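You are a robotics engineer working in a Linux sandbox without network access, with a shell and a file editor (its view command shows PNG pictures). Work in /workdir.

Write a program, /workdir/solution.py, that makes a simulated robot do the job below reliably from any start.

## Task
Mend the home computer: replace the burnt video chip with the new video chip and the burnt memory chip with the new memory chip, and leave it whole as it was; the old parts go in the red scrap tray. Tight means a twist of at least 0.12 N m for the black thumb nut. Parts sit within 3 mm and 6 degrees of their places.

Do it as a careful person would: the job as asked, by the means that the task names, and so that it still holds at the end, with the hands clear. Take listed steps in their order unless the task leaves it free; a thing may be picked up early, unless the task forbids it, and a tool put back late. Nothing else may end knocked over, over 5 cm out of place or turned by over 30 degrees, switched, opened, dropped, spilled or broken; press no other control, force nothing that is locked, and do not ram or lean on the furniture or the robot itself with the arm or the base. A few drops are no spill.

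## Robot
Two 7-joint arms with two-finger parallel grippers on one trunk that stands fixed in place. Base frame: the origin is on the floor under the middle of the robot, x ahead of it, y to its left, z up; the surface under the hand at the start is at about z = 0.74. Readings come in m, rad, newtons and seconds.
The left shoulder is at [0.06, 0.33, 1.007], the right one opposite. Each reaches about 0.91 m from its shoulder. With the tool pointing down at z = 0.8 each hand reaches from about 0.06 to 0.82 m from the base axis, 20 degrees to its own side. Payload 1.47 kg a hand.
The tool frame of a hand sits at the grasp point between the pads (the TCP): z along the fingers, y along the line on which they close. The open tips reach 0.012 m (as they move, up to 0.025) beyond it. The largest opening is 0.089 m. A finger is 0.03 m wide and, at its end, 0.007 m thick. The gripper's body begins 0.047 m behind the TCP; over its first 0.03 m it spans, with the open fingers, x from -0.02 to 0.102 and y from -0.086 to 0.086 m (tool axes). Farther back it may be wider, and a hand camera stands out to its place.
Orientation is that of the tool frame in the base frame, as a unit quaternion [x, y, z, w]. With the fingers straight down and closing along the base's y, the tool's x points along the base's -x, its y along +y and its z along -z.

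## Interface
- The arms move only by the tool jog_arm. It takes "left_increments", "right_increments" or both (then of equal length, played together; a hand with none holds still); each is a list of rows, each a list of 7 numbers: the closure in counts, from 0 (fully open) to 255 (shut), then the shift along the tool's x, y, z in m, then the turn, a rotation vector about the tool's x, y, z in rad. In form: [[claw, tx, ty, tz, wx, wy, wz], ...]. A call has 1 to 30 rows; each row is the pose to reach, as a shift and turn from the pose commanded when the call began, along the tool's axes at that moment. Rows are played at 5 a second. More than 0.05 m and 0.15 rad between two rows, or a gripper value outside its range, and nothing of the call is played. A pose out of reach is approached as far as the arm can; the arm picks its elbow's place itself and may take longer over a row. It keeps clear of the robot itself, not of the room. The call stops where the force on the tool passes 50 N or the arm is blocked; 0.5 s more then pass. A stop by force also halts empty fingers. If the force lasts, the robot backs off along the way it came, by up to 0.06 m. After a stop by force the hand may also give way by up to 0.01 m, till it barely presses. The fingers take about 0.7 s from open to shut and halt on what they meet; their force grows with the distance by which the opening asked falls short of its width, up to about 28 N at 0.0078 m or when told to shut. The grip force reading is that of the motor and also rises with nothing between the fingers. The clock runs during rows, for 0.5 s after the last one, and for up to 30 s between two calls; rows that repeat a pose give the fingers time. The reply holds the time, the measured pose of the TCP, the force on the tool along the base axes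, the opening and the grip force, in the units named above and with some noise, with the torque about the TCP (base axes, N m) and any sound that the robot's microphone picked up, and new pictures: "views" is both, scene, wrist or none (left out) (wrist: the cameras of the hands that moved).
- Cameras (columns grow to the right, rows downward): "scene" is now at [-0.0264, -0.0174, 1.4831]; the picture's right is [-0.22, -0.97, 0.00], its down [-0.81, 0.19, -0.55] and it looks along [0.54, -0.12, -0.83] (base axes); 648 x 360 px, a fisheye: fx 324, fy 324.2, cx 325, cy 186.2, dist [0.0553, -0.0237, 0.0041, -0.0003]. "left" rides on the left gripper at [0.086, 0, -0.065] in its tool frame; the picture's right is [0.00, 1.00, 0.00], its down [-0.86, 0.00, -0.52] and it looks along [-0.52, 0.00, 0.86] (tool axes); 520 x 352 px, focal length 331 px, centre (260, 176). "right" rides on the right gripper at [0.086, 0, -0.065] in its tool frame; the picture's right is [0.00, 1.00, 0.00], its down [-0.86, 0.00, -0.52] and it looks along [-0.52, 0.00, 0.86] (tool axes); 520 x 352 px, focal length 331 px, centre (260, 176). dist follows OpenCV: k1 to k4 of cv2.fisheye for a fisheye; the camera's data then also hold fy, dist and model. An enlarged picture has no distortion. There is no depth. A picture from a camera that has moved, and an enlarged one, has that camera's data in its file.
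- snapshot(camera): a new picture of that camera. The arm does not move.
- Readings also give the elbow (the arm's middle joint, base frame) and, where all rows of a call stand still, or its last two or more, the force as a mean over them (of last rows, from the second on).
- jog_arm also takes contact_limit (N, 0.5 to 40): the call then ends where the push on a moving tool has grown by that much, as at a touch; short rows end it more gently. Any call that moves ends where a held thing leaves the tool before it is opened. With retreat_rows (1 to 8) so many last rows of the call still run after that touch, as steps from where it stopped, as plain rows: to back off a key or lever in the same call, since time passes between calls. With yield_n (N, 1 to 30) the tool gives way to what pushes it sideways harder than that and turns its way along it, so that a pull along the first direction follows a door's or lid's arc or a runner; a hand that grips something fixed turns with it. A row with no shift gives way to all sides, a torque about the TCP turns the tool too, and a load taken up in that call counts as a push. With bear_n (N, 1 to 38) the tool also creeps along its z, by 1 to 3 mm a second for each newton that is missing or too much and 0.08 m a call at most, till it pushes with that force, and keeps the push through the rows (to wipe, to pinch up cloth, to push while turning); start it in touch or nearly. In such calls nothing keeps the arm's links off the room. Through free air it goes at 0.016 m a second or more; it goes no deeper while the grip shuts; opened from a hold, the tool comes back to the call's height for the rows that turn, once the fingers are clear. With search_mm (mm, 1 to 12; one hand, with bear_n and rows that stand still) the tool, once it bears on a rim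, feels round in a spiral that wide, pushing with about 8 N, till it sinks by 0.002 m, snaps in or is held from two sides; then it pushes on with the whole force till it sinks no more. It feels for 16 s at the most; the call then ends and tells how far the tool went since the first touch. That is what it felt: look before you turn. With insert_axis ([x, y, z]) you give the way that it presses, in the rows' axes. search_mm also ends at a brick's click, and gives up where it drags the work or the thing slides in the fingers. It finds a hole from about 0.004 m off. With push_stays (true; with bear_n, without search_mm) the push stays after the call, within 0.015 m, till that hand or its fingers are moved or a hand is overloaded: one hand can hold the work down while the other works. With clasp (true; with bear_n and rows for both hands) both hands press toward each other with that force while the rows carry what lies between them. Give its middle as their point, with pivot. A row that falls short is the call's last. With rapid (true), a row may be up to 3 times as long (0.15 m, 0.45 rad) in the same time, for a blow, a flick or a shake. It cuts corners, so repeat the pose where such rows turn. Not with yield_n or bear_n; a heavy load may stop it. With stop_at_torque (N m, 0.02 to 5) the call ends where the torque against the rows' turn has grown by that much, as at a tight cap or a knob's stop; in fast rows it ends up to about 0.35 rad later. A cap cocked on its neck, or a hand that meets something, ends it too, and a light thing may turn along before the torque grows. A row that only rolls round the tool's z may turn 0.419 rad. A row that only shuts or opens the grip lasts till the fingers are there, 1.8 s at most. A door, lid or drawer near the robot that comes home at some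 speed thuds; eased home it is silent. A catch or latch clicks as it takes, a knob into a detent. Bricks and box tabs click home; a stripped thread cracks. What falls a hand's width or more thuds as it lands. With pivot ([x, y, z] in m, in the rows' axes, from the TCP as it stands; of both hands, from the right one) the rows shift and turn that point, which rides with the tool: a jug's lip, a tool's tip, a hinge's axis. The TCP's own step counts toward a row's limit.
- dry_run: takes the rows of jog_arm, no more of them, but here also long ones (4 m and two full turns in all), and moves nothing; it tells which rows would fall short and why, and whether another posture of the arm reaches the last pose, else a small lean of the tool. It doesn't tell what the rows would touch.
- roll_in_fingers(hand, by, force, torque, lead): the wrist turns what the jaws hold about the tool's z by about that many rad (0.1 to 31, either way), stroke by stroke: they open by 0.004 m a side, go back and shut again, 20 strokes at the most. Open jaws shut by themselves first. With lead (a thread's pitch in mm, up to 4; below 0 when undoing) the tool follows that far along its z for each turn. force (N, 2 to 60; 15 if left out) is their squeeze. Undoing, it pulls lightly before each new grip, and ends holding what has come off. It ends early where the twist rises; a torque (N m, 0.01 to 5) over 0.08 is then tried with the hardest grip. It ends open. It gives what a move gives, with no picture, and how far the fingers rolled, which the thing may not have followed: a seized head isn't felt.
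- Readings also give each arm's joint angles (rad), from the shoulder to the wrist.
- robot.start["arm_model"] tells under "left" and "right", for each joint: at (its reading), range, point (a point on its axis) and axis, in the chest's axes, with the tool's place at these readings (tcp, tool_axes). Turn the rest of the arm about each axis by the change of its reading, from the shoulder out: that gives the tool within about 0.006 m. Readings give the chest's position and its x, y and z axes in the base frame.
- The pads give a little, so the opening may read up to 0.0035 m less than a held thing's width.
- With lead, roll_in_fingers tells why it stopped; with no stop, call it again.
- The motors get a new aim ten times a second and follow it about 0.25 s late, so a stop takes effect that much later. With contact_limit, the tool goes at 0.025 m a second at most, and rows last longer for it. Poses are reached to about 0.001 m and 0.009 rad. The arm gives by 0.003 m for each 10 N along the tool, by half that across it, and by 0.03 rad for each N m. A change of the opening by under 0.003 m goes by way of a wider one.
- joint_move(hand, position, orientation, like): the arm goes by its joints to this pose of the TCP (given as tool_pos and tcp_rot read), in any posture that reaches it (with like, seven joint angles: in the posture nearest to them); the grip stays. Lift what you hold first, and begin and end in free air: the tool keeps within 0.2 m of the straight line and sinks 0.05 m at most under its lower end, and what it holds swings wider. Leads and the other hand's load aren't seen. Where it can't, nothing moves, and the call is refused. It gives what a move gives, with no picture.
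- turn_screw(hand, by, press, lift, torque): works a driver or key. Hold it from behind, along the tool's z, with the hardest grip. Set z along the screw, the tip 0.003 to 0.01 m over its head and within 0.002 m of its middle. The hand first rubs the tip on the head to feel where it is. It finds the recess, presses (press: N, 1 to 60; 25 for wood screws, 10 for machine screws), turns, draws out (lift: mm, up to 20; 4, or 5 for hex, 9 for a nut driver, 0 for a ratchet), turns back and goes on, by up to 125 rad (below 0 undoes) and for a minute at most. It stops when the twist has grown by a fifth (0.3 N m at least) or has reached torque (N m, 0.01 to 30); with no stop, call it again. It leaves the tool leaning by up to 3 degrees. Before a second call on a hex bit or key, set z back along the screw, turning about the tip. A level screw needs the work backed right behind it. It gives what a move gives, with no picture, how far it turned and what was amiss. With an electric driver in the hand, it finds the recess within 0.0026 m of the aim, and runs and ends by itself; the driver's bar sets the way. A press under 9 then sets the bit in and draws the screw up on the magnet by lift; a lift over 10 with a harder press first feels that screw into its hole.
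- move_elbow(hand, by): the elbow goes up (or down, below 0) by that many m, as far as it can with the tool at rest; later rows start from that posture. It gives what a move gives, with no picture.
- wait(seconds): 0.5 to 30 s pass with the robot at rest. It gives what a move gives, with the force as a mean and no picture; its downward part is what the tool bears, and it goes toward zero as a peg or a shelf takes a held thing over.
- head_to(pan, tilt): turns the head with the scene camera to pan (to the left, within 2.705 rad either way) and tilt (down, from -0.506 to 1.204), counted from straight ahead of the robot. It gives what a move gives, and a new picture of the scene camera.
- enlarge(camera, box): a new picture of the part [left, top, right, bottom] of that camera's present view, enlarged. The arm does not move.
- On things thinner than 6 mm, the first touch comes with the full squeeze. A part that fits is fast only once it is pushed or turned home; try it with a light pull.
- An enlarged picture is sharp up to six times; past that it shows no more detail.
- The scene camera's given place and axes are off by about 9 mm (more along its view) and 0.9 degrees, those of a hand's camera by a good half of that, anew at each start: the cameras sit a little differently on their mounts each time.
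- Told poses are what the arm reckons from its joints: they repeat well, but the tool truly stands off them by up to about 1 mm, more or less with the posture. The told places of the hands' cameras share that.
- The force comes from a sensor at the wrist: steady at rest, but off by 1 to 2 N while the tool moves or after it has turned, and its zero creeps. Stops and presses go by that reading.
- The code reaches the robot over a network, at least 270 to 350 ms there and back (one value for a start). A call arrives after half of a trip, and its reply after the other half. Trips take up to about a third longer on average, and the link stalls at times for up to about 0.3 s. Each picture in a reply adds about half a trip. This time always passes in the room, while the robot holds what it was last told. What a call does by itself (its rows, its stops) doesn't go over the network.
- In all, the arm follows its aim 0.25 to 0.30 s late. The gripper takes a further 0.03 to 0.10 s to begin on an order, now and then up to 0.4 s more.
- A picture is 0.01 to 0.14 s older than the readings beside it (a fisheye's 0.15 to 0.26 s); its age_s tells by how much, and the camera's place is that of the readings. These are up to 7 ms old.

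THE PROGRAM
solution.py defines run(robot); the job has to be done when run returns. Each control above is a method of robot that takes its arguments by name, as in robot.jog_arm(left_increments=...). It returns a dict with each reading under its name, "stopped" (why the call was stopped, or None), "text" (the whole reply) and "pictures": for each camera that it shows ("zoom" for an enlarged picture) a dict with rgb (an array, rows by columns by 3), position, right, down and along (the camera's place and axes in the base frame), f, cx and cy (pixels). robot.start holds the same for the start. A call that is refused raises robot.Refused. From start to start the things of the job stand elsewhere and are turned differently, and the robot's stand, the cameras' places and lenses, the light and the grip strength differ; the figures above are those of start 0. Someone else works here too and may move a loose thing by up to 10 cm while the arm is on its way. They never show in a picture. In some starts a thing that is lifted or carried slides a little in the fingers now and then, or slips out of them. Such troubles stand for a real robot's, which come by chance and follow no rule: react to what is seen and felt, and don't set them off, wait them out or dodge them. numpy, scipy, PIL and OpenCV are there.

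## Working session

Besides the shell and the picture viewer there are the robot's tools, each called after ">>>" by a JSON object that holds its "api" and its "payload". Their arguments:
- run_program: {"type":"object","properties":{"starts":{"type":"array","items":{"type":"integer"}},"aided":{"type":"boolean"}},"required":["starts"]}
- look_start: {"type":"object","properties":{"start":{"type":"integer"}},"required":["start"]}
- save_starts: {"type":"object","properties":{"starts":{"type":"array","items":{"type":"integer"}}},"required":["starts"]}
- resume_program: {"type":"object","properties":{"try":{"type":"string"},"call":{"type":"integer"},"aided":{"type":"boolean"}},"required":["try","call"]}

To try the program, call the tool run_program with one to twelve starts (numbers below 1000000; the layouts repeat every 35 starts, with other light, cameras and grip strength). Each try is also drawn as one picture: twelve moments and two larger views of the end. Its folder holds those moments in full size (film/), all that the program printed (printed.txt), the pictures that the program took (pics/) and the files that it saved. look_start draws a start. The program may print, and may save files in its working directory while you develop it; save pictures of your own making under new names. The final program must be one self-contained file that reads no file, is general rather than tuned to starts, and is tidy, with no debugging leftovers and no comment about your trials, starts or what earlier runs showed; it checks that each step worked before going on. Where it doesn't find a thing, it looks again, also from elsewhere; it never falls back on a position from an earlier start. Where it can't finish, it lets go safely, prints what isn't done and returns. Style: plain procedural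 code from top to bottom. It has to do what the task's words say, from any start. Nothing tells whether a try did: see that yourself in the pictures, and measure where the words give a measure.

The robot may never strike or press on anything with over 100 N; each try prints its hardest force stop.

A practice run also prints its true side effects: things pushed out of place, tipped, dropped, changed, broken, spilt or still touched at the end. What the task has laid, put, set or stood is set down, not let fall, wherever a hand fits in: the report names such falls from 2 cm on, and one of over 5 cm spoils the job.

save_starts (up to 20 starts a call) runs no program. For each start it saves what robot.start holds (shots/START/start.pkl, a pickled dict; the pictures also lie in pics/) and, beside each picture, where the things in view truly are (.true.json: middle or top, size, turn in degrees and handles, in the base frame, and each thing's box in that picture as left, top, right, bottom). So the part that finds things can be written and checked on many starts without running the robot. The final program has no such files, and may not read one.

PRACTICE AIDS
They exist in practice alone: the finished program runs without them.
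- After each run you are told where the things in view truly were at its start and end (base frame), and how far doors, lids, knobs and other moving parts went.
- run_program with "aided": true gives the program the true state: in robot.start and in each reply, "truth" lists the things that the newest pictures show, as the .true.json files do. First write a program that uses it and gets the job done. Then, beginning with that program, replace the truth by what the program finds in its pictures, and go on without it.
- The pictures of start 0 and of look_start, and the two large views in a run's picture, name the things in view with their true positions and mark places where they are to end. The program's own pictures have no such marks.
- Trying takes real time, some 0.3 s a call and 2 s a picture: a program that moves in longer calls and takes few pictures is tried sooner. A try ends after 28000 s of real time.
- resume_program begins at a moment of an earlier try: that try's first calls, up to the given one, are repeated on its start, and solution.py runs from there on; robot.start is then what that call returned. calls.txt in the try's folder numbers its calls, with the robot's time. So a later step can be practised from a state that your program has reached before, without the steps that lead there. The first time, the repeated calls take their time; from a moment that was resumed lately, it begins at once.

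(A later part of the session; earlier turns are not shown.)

>>> {"api": "run_program", "payload": {"starts": [70,71,73,75,78,81,89,99,102,37,43,48], "aided": true}}

```text
start 70: the program ran to its end; ended at 1723 s after 844 calls; force stops 0; side effects: none; picture: runs/034_start70/film.png
truly, at the start (base frame, m): tin shield middle [0.665, 0.018, 0.777], turned -90.0 degrees; new video chip middle [0.53, -0.008, 0.745], turned -166.0 degrees; new memory chip middle [0.854, 0.099, 0.75], turned -134.0 degrees; sound chip middle [0.627, -0.096, 0.758], turned -90.0 degrees; system chip middle [0.663, -0.096, 0.758], turned -90.0 degrees; black thumb nut middle [0.713, 0.08, 0.791], turned -90.0 degrees; black thumb nut middle [0.713, -0.044, 0.791], turned -90.0 degrees; black thumb nut middle [0.617, -0.044, 0.791], turned -90.0 degrees; scrap top [0.814, -0.099, 0.744], turned -6.0 degrees; control panel middle [0.69, -0.285, 0.753], turned 0.0 degrees; panel rest middle [0.69, -0.285, 0.746], turned 0.0 degrees
truly, at the end (base frame, m): tin shield middle [0.665, 0.018, 0.777], turned -90.0 degrees; new video chip middle [0.701, 0.022, 0.758], turned -90.0 degrees; sound chip middle [0.627, -0.096, 0.758], turned -90.0 degrees; system chip middle [0.663, -0.096, 0.758], turned -90.0 degrees; black thumb nut middle [0.713, -0.044, 0.791], turned -164.0 degrees; black thumb nut middle [0.617, -0.044, 0.791], turned 122.0 degrees; burnt video chip middle [0.793, -0.086, 0.749], turned -132.0 degrees; scrap top [0.814, -0.099, 0.744], turned -6.0 degrees; yellow cloth middle [0.663, 0.555, 0.76], its own corners [[0.559, 0.598, 0.75], [0.601, 0.516, 0.741], [0.716, 0.466, 0.741], [0.685, 0.623, 0.742]], 23% lying open; arcade stick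 case middle [0.665, -0.53, 0.771], turned -90.0 degrees; folded black t-shirt middle [0.492, 0.841, 0.775], turned -89.0 degrees; thumb nut middle [0.825, -0.64, 0.748], turned 90.0 degrees; folded black t-shirt middle [0.502, 0.845, 0.754], turned -91.0 degrees; stall tray middle [0.555, 0.845, 0.754], turned -90.0 degrees; encoder board middle [0.825, -0.505, 0.745], turned -90.0 degrees; sticker box middle [0.815, 0.76, 0.755], turned -95.0 degrees
399 Setback: the shield slipped out of the fingers
470 Setback: the heat sink slipped out of the fingers
511 Setback: no grip reaches the heat sink
680 Setback: the new video chip slipped out of the fingers
1025 Setback: the new memory chip slipped out of the fingers
1096 Setback: the left arm did not get to its goal
1723 Both chips are replaced and the computer is shut again.

start 71: the program ran to its end; ended at 1365 s after 715 calls; force stops 0; side effects: none; picture: runs/034_start71/film.png
truly, at the start (base frame, m): tin shield middle [0.665, 0.068, 0.777], turned -90.0 degrees; new video chip middle [0.501, 0.001, 0.745], turned -175.0 degrees; new memory chip middle [0.735, 0.258, 0.745], turned -81.0 degrees; sound chip middle [0.627, -0.046, 0.758], turned -90.0 degrees; system chip middle [0.663, -0.046, 0.758], turned -90.0 degrees; black thumb nut middle [0.713, 0.13, 0.791], turned -90.0 degrees; black thumb nut middle [0.713, 0.006, 0.791], turned -90.0 degrees; black thumb nut middle [0.617, 0.006, 0.791], turned -90.0 degrees; scrap top [0.824, -0.019, 0.744], turned 15.0 degrees; control panel middle [0.69, -0.235, 0.753], turned 0.0 degrees; panel rest middle [0.69, -0.235, 0.746], turned 0.0 degrees
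truly, at the end (base frame, m): tin shield middle [0.664, 0.068, 0.777], turned -90.0 degrees; new video chip middle [0.701, 0.072, 0.758], turned -90.0 degrees; sound chip middle [0.627, -0.046, 0.758], turned -90.0 degrees; system chip middle [0.663, -0.046, 0.758], turned -90.0 degrees; black thumb nut middle [0.713, 0.006, 0.791], turned -23.0 degrees; black thumb nut middle [0.617, 0.006, 0.791], turned -137.0 degrees; burnt video chip middle [0.802, -0.029, 0.749], turned -43.0 degrees; scrap top [0.824, -0.019, 0.744], turned 15.0 degrees; yellow cloth middle [0.663, 0.605, 0.76], its own corners [[0.559, 0.648, 0.75], [0.602, 0.566, 0.741], [0.716, 0.516, 0.741], [0.685, 0.672, 0.742]], 23% lying open; arcade stick case middle [0.665, -0.48, 0.771], turned -90.0 degrees; encoder board middle [0.825, -0.455, 0.745], turned -90.0 degrees; stall tray middle [0.555, 0.895, 0.754], turned -90.0 degrees; ball top middle [0.885, -0.58, 0.756], turned 90.0 degrees; sticker box middle [0.815, 0.81, 0.755], turned -95.0 degrees; lever unit middle [0.825, -0.355, 0.781], turned -90.0 degrees; control panel middle [0.69, -0.235, 0.753], turned 0.0 degrees
429 Setback: the heat sink slipped out of the fingers
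618 Setback: the new video chip slipped out of the fingers
824 Setback: the new memory chip slipped out of the fingers
968 Setback: the shield slipped out of the fingers
1365 Both chips are replaced and the computer is shut again.

start 73: the program ran to its end; ended at 1767 s after 832 calls; force stops 0; side effects: none; picture: runs/034_start73/film.png
truly, at the start (base frame, m): tin shield middle [0.565, 0.018, 0.777], turned -90.0 degrees; new video chip middle [0.696, 0.074, 0.748], turned 123.0 degrees; new memory chip middle [0.385, -0.014, 0.745], turned 155.0 degrees; sound chip middle [0.527, -0.096, 0.758], turned -90.0 degrees; system chip middle [0.563, -0.096, 0.758], turned -90.0 degrees; black thumb nut middle [0.613, 0.08, 0.791], turned -90.0 degrees; black thumb nut middle [0.613, -0.044, 0.791], turned -90.0 degrees; black thumb nut middle [0.517, -0.044, 0.791], turned -90.0 degrees; scrap top [0.74, -0.085, 0.744], turned -90.0 degrees; control panel middle [0.59, -0.285, 0.753], turned 0.0 degrees; panel rest middle [0.59, -0.285, 0.746], turned 0.0 degrees; chip pad middle [0.75, 0.069, 0.744], turned -81.0 degrees
truly, at the end (base frame, m): tin shield middle [0.565, 0.018, 0.777], turned -90.0 degrees; new memory chip middle [0.53, 0.024, 0.758], turned -90.0 degrees; sound chip middle [0.527, -0.096, 0.758], turned -90.0 degrees; system chip middle [0.563, -0.096, 0.758], turned -90.0 degrees; black thumb nut middle [0.613, -0.044, 0.791], turned -137.0 degrees; black thumb nut middle [0.517, -0.044, 0.791], turned 153.0 degrees; burnt video chip middle [0.741, -0.105, 0.749], turned -123.0 degrees; scrap top [0.74, -0.085, 0.744], turned -90.0 degrees; yellow cloth middle [0.563, 0.555, 0.76], its own corners [[0.459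, 0.598, 0.75], [0.501, 0.516, 0.741], [0.616, 0.466, 0.741], [0.585, 0.623, 0.742]], 23% lying open; arcade stick case middle [0.565, -0.53, 0.771], turned -90.0 degrees; thumb nut middle [0.725, -0.585, 0.748], turned 90.0 degrees; thumb nut middle [0.725, -0.64, 0.748], turned 90.0 degrees; encoder board middle [0.725, -0.505, 0.745], turned -90.0 degrees; shaft sleeve middle [0.78, -0.56, 0.759], turned 90.0 degrees; ball top middle [0.785, -0.63, 0.756], turned 90.0 degrees; lever unit middle [0.725, -0.405, 0.781], turned -90.0 degrees
563 Setback: the new video chip slipped out of the fingers
734 Setback: the heat sink slipped out of the fingers
1226 Setback: the new memory chip slipped out of the fingers
1317 Setback: the clock board slipped out of the fingers
1766 Both chips are replaced and the computer is shut again.

start 75: the program ran to its end; ended at 1436 s after 727 calls; force stops 0; side effects: none; picture: runs/034_start75/film.png
truly, at the start (base frame, m): tin shield middle [0.565, -0.032, 0.777], turned -90.0 degrees; new video chip middle [0.679, 0.104, 0.745], turned 103.0 degrees; new memory chip middle [0.643, -0.226, 0.745], turned 152.0 degrees; sound chip middle [0.527, -0.146, 0.758], turned -90.0 degrees; system chip middle [0.563, -0.146, 0.758], turned -90.0 degrees; black thumb nut middle [0.613, 0.03, 0.791], turned -90.0 degrees; black thumb nut middle [0.613, -0.094, 0.791], turned -90.0 degrees; black thumb nut middle [0.517, -0.094, 0.791], turned -90.0 degrees; scrap top [0.74, -0.135, 0.744], turned -90.0 degrees; control panel middle [0.59, -0.335, 0.753], turned 0.0 degrees; panel rest middle [0.59, -0.335, 0.746], turned 0.0 degrees; dust washer middle [0.76, -0.375, 0.751], turned 90.0 degrees; lever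 unit middle [0.725, -0.455, 0.781], turned -90.0 degrees; washer stand middle [0.76, -0.375, 0.747], turned 90.0 degrees; red scrap tray middle [0.74, -0.135, 0.751], turned -90.0 degrees; arcade stick case middle [0.565, -0.58, 0.771], turned -90.0 degrees
truly, at the end (base frame, m): tin shield middle [0.565, -0.032, 0.777], turned -90.0 degrees; new memory chip middle [0.53, -0.026, 0.758], turned -90.0 degrees; sound chip middle [0.527, -0.146, 0.758], turned -90.0 degrees; system chip middle [0.563, -0.146, 0.758], turned -90.0 degrees; black thumb nut middle [0.613, -0.094, 0.791], turned -14.0 degrees; black thumb nut middle [0.517, -0.094, 0.791], turned 65.0 degrees; burnt video chip middle [0.739, -0.108, 0.749], turned -135.0 degrees; scrap top [0.74, -0.135, 0.744], turned -90.0 degrees; arcade stick case middle [0.565, -0.58, 0.771], turned -90.0 degrees; yellow cloth middle [0.563, 0.505, 0.76], its own corners [[0.459, 0.548, 0.75], [0.501, 0.466, 0.741], [0.616, 0.416, 0.741], [0.585, 0.573, 0.742]], 23% lying open; encoder board middle [0.725, -0.555, 0.745], turned -90.0 degrees; thumb nut middle [0.725, -0.635, 0.748], turned 90.0 degrees; sticker box middle [0.715, 0.71, 0.755], turned -95.0 degrees; lever unit middle [0.725, -0.455, 0.781], turned -90.0 degrees; thumb nut middle [0.725, -0.69, 0.748], turned 90.0 degrees; shaft sleeve middle [0.78, -0.61, 0.759], turned 90.0 degrees
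435 Setback: the heat sink slipped out of the fingers
589 Setback: the new video chip slipped out of the fingers
724 Setback: the clock board slipped out of the fingers
849 Setback: the new memory chip slipped out of the fingers
1436 Both chips are replaced and the computer is shut again.

start 78: the program ran to its end; ended at 1759 s after 868 calls; force stops 0; side effects: none; picture: runs/034_start78/film.png
truly, at the start (base frame, m): tin shield middle [0.565, 0.118, 0.777], turned -90.0 degrees; new video chip middle [0.788, 0.218, 0.745], turned -140.0 degrees; new memory chip middle [0.697, 0.109, 0.748], turned -164.0 degrees; sound chip middle [0.527, 0.004, 0.758], turned -90.0 degrees; system chip middle [0.563, 0.004, 0.758], turned -90.0 degrees; black thumb nut middle [0.613, 0.18, 0.791], turned -90.0 degrees; black thumb nut middle [0.613, 0.056, 0.791], turned -90.0 degrees; black thumb nut middle [0.517, 0.056, 0.791], turned -90.0 degrees; scrap top [0.74, 0.015, 0.744], turned -90.0 degrees; control panel middle [0.59, -0.185, 0.753], turned 0.0 degrees; panel rest middle [0.59, -0.185, 0.746], turned 0.0 degrees
truly, at the end (base frame, m): tin shield middle [0.565, 0.118, 0.777], turned -90.0 degrees; processor chip middle [0.566, 0.122, 0.758], turned -90.0 degrees; new memory chip middle [0.53, 0.124, 0.758], turned -90.0 degrees; sound chip middle [0.527, 0.004, 0.758], turned -90.0 degrees; system chip middle [0.563, 0.004, 0.758], turned -90.0 degrees; heat sink middle [0.601, 0.122, 0.767], turned -90.0 degrees; clock board middle [0.53, 0.124, 0.769], turned -90.0 degrees; black thumb nut middle [0.613, 0.18, 0.791], turned -160.0 degrees; black thumb nut middle [0.517, 0.056, 0.791], turned -142.0 degrees; burnt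 video chip middle [0.742, 0.039, 0.749], turned -56.0 degrees; scrap top [0.74, 0.015, 0.744], turned -90.0 degrees; yellow cloth middle [0.563, 0.655, 0.76], its own corners [[0.459, 0.698, 0.75], [0.501, 0.616, 0.741], [0.616, 0.566, 0.741], [0.585, 0.723, 0.742]], 23% lying open; arcade stick case middle [0.565, -0.43, 0.771], turned -90.0 degrees; thumb nut middle [0.725, -0.54, 0.748], turned 90.0 degrees; ball top middle [0.785, -0.53, 0.756], turned 90.0 degrees; encoder board middle [0.725, -0.405, 0.745], turned -90.0 degrees
419 Setback: the heat sink slipped out of the fingers
741 Setback: the burnt video chip slipped out of the fingers
929 Setback: the new video chip slipped out of the fingers
1234 Setback: the new memory chip slipped out of the fingers
1758 Both chips are replaced and the computer is shut again.

start 81: the program ran to its end; ended at 1115 s after 475 calls; force stops 0; side effects: none; picture: runs/034_start81/film.png
truly, at the start (base frame, m): tin shield middle [0.665, 0.118, 0.777], turned -90.0 degrees; new video chip middle [0.808, 0.184, 0.752], turned 56.0 degrees; new memory chip middle [0.788, 0.312, 0.745], turned 3.0 degrees; sound chip middle [0.627, 0.004, 0.758], turned -90.0 degrees; system chip middle [0.663, 0.004, 0.758], turned -90.0 degrees; black thumb nut middle [0.713, 0.18, 0.791], turned -90.0 degrees; black thumb nut middle [0.713, 0.056, 0.791], turned -90.0 degrees; black thumb nut middle [0.617, 0.056, 0.791], turned -90.0 degrees; scrap top [0.84, 0.015, 0.744], turned -90.0 degrees; control panel middle [0.69, -0.185, 0.753], turned 0.0 degrees; panel rest middle [0.69, -0.185, 0.746], turned 0.0 degrees
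truly, at the end (base frame, m): tin shield middle [0.592, 0.356, 0.764], turned -90.0 degrees; new video chip middle [0.559, 0.073, 0.748], turned -39.0 degrees; processor chip middle [0.666, 0.122, 0.758], turned -90.0 degrees; sound chip middle [0.627, 0.004, 0.758], turned -90.0 degrees; system chip middle [0.663, 0.004, 0.758], turned -90.0 degrees; heat sink middle [0.516, -0.069, 0.749], turned -91.0 degrees; clock board middle [0.63, 0.124, 0.769], turned -90.0 degrees; black thumb nut middle [0.687, 0.3, 0.748], turned -60.0 degrees; black thumb nut middle [0.519, -0.018, 0.748], turned 131.0 degrees; black thumb nut middle [0.513, 0.13, 0.748], turned -141.0 degrees; scrap top [0.84, 0.015, 0.744], turned -90.0 degrees; yellow cloth middle [0.663, 0.655, 0.76], its own corners [[0.559, 0.698, 0.75], [0.601, 0.616, 0.741], [0.716, 0.566, 0.741], [0.685, 0.723, 0.742]], 23% lying open; arcade stick case middle [0.665, -0.43, 0.771], turned -90.0 degrees; encoder board middle [0.825, -0.405, 0.745], turned -90.0 degrees; ball top middle [0.885, -0.53, 0.756], turned 90.0 degrees; folded black t-shirt middle [0.492, 0.941, 0.775], turned -89.0 degrees
286 Setback: the far right nut slipped out of the fingers
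462 Setback: the heat sink slipped out of the fingers
738 Setback: the new video chip slipped out of the fingers
772 Setback: no grip reaches the new video chip
1115 Not done: fit the new video chip

start 89: the program ran to its end; ended at 1558 s after 810 calls; force stops 0; side effects: none; picture: runs/034_start89/film.png
truly, at the start (base frame, m): tin shield middle [0.615, -0.082, 0.777], turned -90.0 degrees; new video chip middle [0.859, -0.006, 0.745], turned 95.0 degrees; new memory chip middle [0.69, 0.045, 0.745], turned 1.0 degrees; sound chip middle [0.577, -0.196, 0.758], turned -90.0 degrees; system chip middle [0.613, -0.196, 0.758], turned -90.0 degrees; black thumb nut middle [0.663, -0.02, 0.791], turned -90.0 degrees; black thumb nut middle [0.663, -0.144, 0.791], turned -90.0 degrees; black thumb nut middle [0.567, -0.144, 0.791], turned -90.0 degrees; scrap top [0.79, -0.185, 0.744], turned -90.0 degrees; control panel middle [0.64, -0.385, 0.753], turned 0.0 degrees; panel rest middle [0.64, -0.385, 0.746], turned 0.0 degrees
truly, at the end (base frame, m): tin shield middle [0.615, -0.081, 0.777], turned -90.0 degrees; sound chip middle [0.577, -0.196, 0.758], turned -90.0 degrees; system chip middle [0.613, -0.196, 0.758], turned -90.0 degrees; black thumb nut middle [0.663, -0.144, 0.791], turned 118.0 degrees; black thumb nut middle [0.567, -0.144, 0.791], turned 24.0 degrees; burnt video chip middle [0.79, -0.166, 0.749], turned -135.0 degrees; scrap top [0.79, -0.185, 0.744], turned -90.0 degrees; arcade stick case middle [0.615, -0.63, 0.771], turned -90.0 degrees; yellow cloth middle [0.613, 0.455, 0.76], its own corners [[0.509, 0.498, 0.75], [0.551, 0.416, 0.741], [0.666, 0.366, 0.741], [0.635, 0.523, 0.742]], 23%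 lying open; folded black t-shirt middle [0.442, 0.74, 0.775], turned -89.0 degrees; stall tray middle [0.505, 0.745, 0.754], turned -90.0 degrees; folded black t-shirt middle [0.452, 0.745, 0.754], turned -91.0 degrees; control panel middle [0.64, -0.385, 0.753], turned 0.0 degrees; panel rest middle [0.64, -0.385, 0.746], turned 0.0 degrees; encoder board middle [0.775, -0.605, 0.745], turned -90.0 degrees; lever unit middle [0.775, -0.505, 0.781], turned -90.0 degrees
426 Setback: the heat sink slipped out of the fingers
591 Setback: the new video chip slipped out of the fingers
784 Setback: the clock board slipped out of the fingers
921 Setback: the new memory chip slipped out of the fingers
1558 Both chips are replaced and the computer is shut again.

start 99: the program ran to its end; ended at 3729 s after 1818 calls; force stops 0; side effects: none; picture: runs/034_start99/film.png
truly, at the start (base frame, m): tin shield middle [0.615, 0.118, 0.777], turned -90.0 degrees; new video chip middle [0.477, 0.156, 0.745], turned -63.0 degrees; new memory chip middle [0.701, 0.28, 0.745], turned -17.0 degrees; sound chip middle [0.577, 0.004, 0.758], turned -90.0 degrees; system chip middle [0.613, 0.004, 0.758], turned -90.0 degrees; black thumb nut middle [0.663, 0.18, 0.791], turned -90.0 degrees; black thumb nut middle [0.663, 0.056, 0.791], turned -90.0 degrees; black thumb nut middle [0.567, 0.056, 0.791], turned -90.0 degrees; scrap top [0.777, 0.011, 0.744], turned -34.0 degrees; control panel middle [0.64, -0.185, 0.753], turned 0.0 degrees; panel rest middle [0.64, -0.185, 0.746], turned 0.0 degrees; arcade stick case middle [0.615, -0.43, 0.771], turned -90.0 degrees; lever unit middle [0.775, -0.305, 0.781], turned -90.0 degrees; chip pad middle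 [0.79, 0.155, 0.744], turned -90.0 degrees
truly, at the end (base frame, m): tin shield middle [0.494, 0.356, 0.764], turned -90.0 degrees; processor chip middle [0.616, 0.122, 0.758], turned -90.0 degrees; new memory chip middle [0.371, 0.171, 0.758], turned 89.0 degrees; sound chip middle [0.577, 0.004, 0.758], turned -90.0 degrees; heat sink middle [0.651, 0.122, 0.767], turned 90.0 degrees; clock board middle [0.385, 0.006, 0.747], turned -90.0 degrees; burnt video chip middle [0.766, 0.021, 0.749], turned -30.0 degrees; scrap top [0.778, 0.011, 0.744], turned -34.0 degrees; yellow cloth middle [0.613, 0.655, 0.76], its own corners [[0.509, 0.698, 0.75], [0.551, 0.616, 0.741], [0.666, 0.566, 0.741], [0.635, 0.723, 0.742]], 23% lying open; arcade stick case middle [0.615, -0.43, 0.771], turned -90.0 degrees; thumb nut middle [0.775, -0.54, 0.748], turned 90.0 degrees; ball top middle [0.835, -0.53, 0.756], turned 90.0 degrees; encoder board middle [0.775, -0.405, 0.745], turned -90.0 degrees; lever unit middle [0.775, -0.305, 0.781], turned -90.0 degrees; folded black t-shirt middle [0.442, 0.94, 0.775], turned -89.0 degrees; stall tray middle [0.505, 0.945, 0.754], turned -90.0 degrees
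418 Setback: the heat sink slipped out of the fingers
545 Setback: the new video chip slipped out of the fingers
884 Setback: the left arm did not get to its goal
1101 Setback: the new memory chip slipped out of the fingers
2581 Setback: the new memory chip is nowhere to be seen
3729 Not done: fit the new memory chip

start 102: the program ran to its end; ended at 1482 s after 737 calls; force stops 0; side effects: none; picture: runs/034_start102/film.png
truly, at the start (base frame, m): tin shield middle [0.665, -0.082, 0.777], turned -90.0 degrees; new video chip middle [0.65, 0.073, 0.745], turned -62.0 degrees; new memory chip middle [0.523, -0.202, 0.745], turned -43.0 degrees; sound chip middle [0.627, -0.196, 0.758], turned -90.0 degrees; system chip middle [0.663, -0.196, 0.758], turned -90.0 degrees; black thumb nut middle [0.713, -0.02, 0.791], turned -90.0 degrees; black thumb nut middle [0.713, -0.144, 0.791], turned -90.0 degrees; black thumb nut middle [0.617, -0.144, 0.791], turned -90.0 degrees; scrap top [0.84, -0.185, 0.744], turned -90.0 degrees
truly, at the end (base frame, m): tin shield middle [0.665, -0.082, 0.777], turned -90.0 degrees; new memory chip middle [0.63, -0.076, 0.758], turned -90.0 degrees; sound chip middle [0.627, -0.196, 0.758], turned -90.0 degrees; system chip middle [0.663, -0.196, 0.758], turned -90.0 degrees; black thumb nut middle [0.713, -0.144, 0.791], turned -158.0 degrees; black thumb nut middle [0.617, -0.144, 0.791], turned -113.0 degrees; scrap top [0.84, -0.185, 0.744], turned -90.0 degrees; arcade stick case middle [0.665, -0.63, 0.771], turned -90.0 degrees; folded black t-shirt middle [0.492, 0.741, 0.775], turned -89.0 degrees; yellow cloth middle [0.663, 0.455, 0.76], its own corners [[0.559, 0.498, 0.75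], [0.601, 0.416, 0.741], [0.716, 0.366, 0.741], [0.685, 0.523, 0.742]], 23% lying open; stall tray middle [0.555, 0.745, 0.754], turned -90.0 degrees; folded black t-shirt middle [0.502, 0.745, 0.754], turned -91.0 degrees; control panel middle [0.69, -0.385, 0.753], turned 0.0 degrees; panel rest middle [0.69, -0.385, 0.746], turned 0.0 degrees; sticker box middle [0.815, 0.66, 0.755], turned -95.0 degrees; encoder board middle [0.825, -0.605, 0.745], turned -90.0 degrees
373 Setback: the near nut slipped out of the fingers
431 Setback: the shield slipped out of the fingers
610 Setback: the new video chip slipped out of the fingers
683 Setback: the heat sink slipped out of the fingers
918 Setback: the new memory chip slipped out of the fingers
1482 Both chips are replaced and the computer is shut again.

start 37: the program ran to its end; ended at 1701 s after 841 calls; force stops 0; side effects: none; picture: runs/034_start37/film.png
truly, at the start (base frame, m): tin shield middle [0.615, 0.018, 0.777], turned -90.0 degrees; new video chip middle [0.834, 0.099, 0.748], turned -119.0 degrees; new memory chip middle [0.753, 0.054, 0.745], turned -127.0 degrees; sound chip middle [0.577, -0.096, 0.758], turned -90.0 degrees; system chip middle [0.613, -0.096, 0.758], turned -90.0 degrees; black thumb nut middle [0.663, 0.08, 0.791], turned -90.0 degrees; black thumb nut middle [0.663, -0.044, 0.791], turned -90.0 degrees; black thumb nut middle [0.567, -0.044, 0.791], turned -90.0 degrees; scrap top [0.79, -0.085, 0.744], turned -90.0 degrees; control panel middle [0.64, -0.285, 0.753], turned 0.0 degrees; panel rest middle [0.64, -0.285, 0.746], turned 0.0 degrees
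truly, at the end (base frame, m): tin shield middle [0.616, 0.018, 0.777], turned -90.0 degrees; sound chip middle [0.577, -0.096, 0.758], turned -90.0 degrees; system chip middle [0.613, -0.096, 0.758], turned -90.0 degrees; black thumb nut middle [0.663, 0.08, 0.791], turned -158.0 degrees; black thumb nut middle [0.663, -0.044, 0.791], turned -91.0 degrees; black thumb nut middle [0.567, -0.044, 0.791], turned 160.0 degrees; burnt video chip middle [0.791, -0.102, 0.749], turned -120.0 degrees; scrap top [0.79, -0.085, 0.744], turned -90.0 degrees; yellow cloth middle [0.613, 0.555, 0.76], its own corners [[0.509, 0.598, 0.75], [0.551, 0.516, 0.741], [0.666, 0.466, 0.741], [0.635, 0.623, 0.742]], 23% lying open; arcade stick case middle [0.615, -0.53, 0.771], turned -90.0 degrees; thumb nut middle [0.775, -0.585, 0.748], turned 90.0 degrees; thumb nut middle [0.775, -0.64, 0.748], turned 90.0 degrees; encoder board middle [0.775, -0.505, 0.745], turned -90.0 degrees; folded black t-shirt middle [0.442, 0.84, 0.775], turned -89.0 degrees; sticker box middle [0.765, 0.76, 0.755], turned -95.0 degrees; lever unit middle [0.775, -0.405, 0.781], turned -90.0 degrees
613 Setback: the new video chip slipped out of the fingers
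855 Setback: the heat sink slipped out of the fingers
980 Setback: the burnt memory chip slipped out of the fingers
1141 Setback: the new memory chip slipped out of the fingers
1297 Setback: the shield slipped out of the fingers
1701 Both chips are replaced and the computer is shut again.

start 43: the program ran to its end; ended at 1645 s after 815 calls; force stops 0; side effects: none; picture: runs/034_start43/film.png
truly, at the start (base frame, m): tin shield middle [0.565, 0.118, 0.777], turned -90.0 degrees; new video chip middle [0.788, 0.218, 0.745], turned -140.0 degrees; new memory chip middle [0.697, 0.109, 0.748], turned -164.0 degrees; sound chip middle [0.527, 0.004, 0.758], turned -90.0 degrees; system chip middle [0.563, 0.004, 0.758], turned -90.0 degrees; black thumb nut middle [0.613, 0.18, 0.791], turned -90.0 degrees; black thumb nut middle [0.613, 0.056, 0.791], turned -90.0 degrees; black thumb nut middle [0.517, 0.056, 0.791], turned -90.0 degrees; scrap top [0.74, 0.015, 0.744], turned -90.0 degrees; control panel middle [0.59, -0.185, 0.753], turned 0.0 degrees; panel rest middle [0.59, -0.185, 0.746], turned 0.0 degrees; arcade stick case middle [0.565, -0.43, 0.771], turned -90.0 degrees; lever unit middle [0.725, -0.305, 0.781], turned -90.0 degrees; dust washer middle [0.76, -0.225, 0.751], turned 90.0 degrees; washer stand middle [0.76, -0.225, 0.747], turned 90.0 degrees; red scrap tray middle [0.74, 0.015, 0.751], turned -90.0 degrees
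truly, at the end (base frame, m): tin shield middle [0.566, 0.118, 0.777], turned -90.0 degrees; new memory chip middle [0.53, 0.124, 0.758], turned -90.0 degrees; sound chip middle [0.527, 0.004, 0.758], turned -90.0 degrees; system chip middle [0.563, 0.004, 0.758], turned -90.0 degrees; black thumb nut middle [0.613, 0.056, 0.791], turned -122.0 degrees; black thumb nut middle [0.517, 0.056, 0.791], turned -159.0 degrees; burnt video chip middle [0.741, -0.012, 0.749], turned -165.0 degrees; scrap top [0.74, 0.015, 0.744], turned -90.0 degrees; yellow cloth middle [0.563, 0.655, 0.76], its own corners [[0.459, 0.698, 0.75], [0.501, 0.616, 0.741], [0.616, 0.566, 0.741], [0.585, 0.723, 0.742]], 23% lying open; arcade stick case middle [0.565, -0.43, 0.771], turned -90.0 degrees; thumb nut middle [0.725, -0.54, 0.748], turned 90.0 degrees; ball top middle [0.785, -0.53, 0.756], turned 90.0 degrees; encoder board middle [0.725, -0.405, 0.745], turned -90.0 degrees; lever unit middle [0.725, -0.305, 0.781], turned -90.0 degrees; arcade stick leaflet middle [0.939, -0.46, 0.873], turned -90.0 degrees; black t-shirt middle [0.923, 0.735, 0.776], its own corners (two of the hem, then the upper outer ends) [[0.844, 0.73, 0.745], [0.916, 0.738, 0.745], [0.972, 0.636, 0.745], [0.868, 0.811, 0.745]], the middle of its top edge [1.007, 0.712, 0.749], 20% lying open
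392 Setback: the shield slipped out of the fingers
559 Setback: the heat sink slipped out of the fingers
712 Setback: the new video chip slipped out of the fingers
944 Setback: the new memory chip slipped out of the fingers
1077 Setback: the clock board slipped out of the fingers
1645 Both chips are replaced and the computer is shut again.

start 48: the program ran to its end; ended at 1741 s after 897 calls; force stops 0; side effects: none; picture: runs/034_start48/film.png
truly, at the start (base frame, m): tin shield middle [0.615, 0.018, 0.777], turned -90.0 degrees; new video chip middle [0.709, 0.185, 0.745], turned -149.0 degrees; new memory chip middle [0.83, 0.082, 0.751], turned 12.0 degrees; sound chip middle [0.577, -0.096, 0.758], turned -90.0 degrees; system chip middle [0.613, -0.096, 0.758], turned -90.0 degrees; black thumb nut middle [0.663, 0.08, 0.791], turned -90.0 degrees; black thumb nut middle [0.663, -0.044, 0.791], turned -90.0 degrees; black thumb nut middle [0.567, -0.044, 0.791], turned -90.0 degrees; scrap top [0.784, -0.069, 0.744], turned 38.0 degrees; control panel middle [0.64, -0.285, 0.753], turned 0.0 degrees; panel rest middle [0.64, -0.285, 0.746], turned 0.0 degrees
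truly, at the end (base frame, m): tin shield middle [0.615, 0.019, 0.777], turned -90.0 degrees; sound chip middle [0.577, -0.096, 0.758], turned -90.0 degrees; system chip middle [0.613, -0.096, 0.758], turned -90.0 degrees; black thumb nut middle [0.663, -0.044, 0.791], turned -84.0 degrees; black thumb nut middle [0.567, -0.044, 0.791], turned -160.0 degrees; burnt video chip middle [0.771, -0.083, 0.749], turned -149.0 degrees; scrap top [0.784, -0.069, 0.744], turned 38.0 degrees; yellow cloth middle [0.613, 0.555, 0.76], its own corners [[0.509, 0.598, 0.75], [0.551, 0.516, 0.741], [0.666, 0.466, 0.741], [0.635, 0.623, 0.742]], 23% lying open; arcade stick case middle [0.615, -0.53, 0.771], turned -90.0 degrees; thumb nut middle [0.775, -0.585, 0.748], turned 90.0 degrees; thumb nut middle [0.775, -0.64, 0.748], turned 90.0 degrees; encoder board middle [0.775, -0.505, 0.745], turned -90.0 degrees; folded black t-shirt middle [0.442, 0.84, 0.775], turned -89.0 degrees; lever unit middle [0.775, -0.405, 0.781], turned -90.0 degrees; stall tray middle [0.505, 0.845, 0.754], turned -90.0 degrees; sticker box middle [0.765, 0.76, 0.755], turned -95.0 degrees
424 Setback: the heat sink slipped out of the fingers
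948 Setback: the new memory chip slipped out of the fingers
1198 Setback: the clock board slipped out of the fingers
1621 Setback: the near nut slipped out of the fingers
1741 Both chips are replaced and the computer is shut again.
```

```bash
cd /workdir && ls && cat build.sh && wc -l src/*.py && ls -d */ | head -50
```

```text
alltruth.py
bench.py
build.sh
dev_tail.py
dv.py
ed.py
keep
lg.sh
lib0.py
lint.py
mont.py
mv.sh
pics
rect.py
runs
shots
snaps.py
solution.py
src
start0
t1.py
t2.py
t3.py
t4.py
t5.py
tab.py
tmp
verify.py
x_deep.py
x_drop.py
x_dry.py
x_flip.py
x_sheet.py
x_slip.py
x_torque.py
x_tumble.py
#!/bin/bash
# build.sh [final | extra dev file]
cd /workdir
python3 -c "import glob;open('tmp/core.py','w').write('\n\n\n'.join(open(f).read().strip('\n') for f in sorted(glob.glob('src/*.py')))+'\n')" 
if [ "$1" = final ]; then cp tmp/core.py solution.py; else cat tmp/core.py dev_tail.py $1 > solution.py; fi
python3 -c "import ast;ast.parse(open('solution.py').read())" && wc -l solution.py
  287 src/a_models.py
  282 src/b_robot.py
  381 src/c_vision.py
  358 src/d_finding.py
  561 src/e_handling.py
 1869 total
keep/
pics/
runs/
shots/
src/
start0/
tmp/
```

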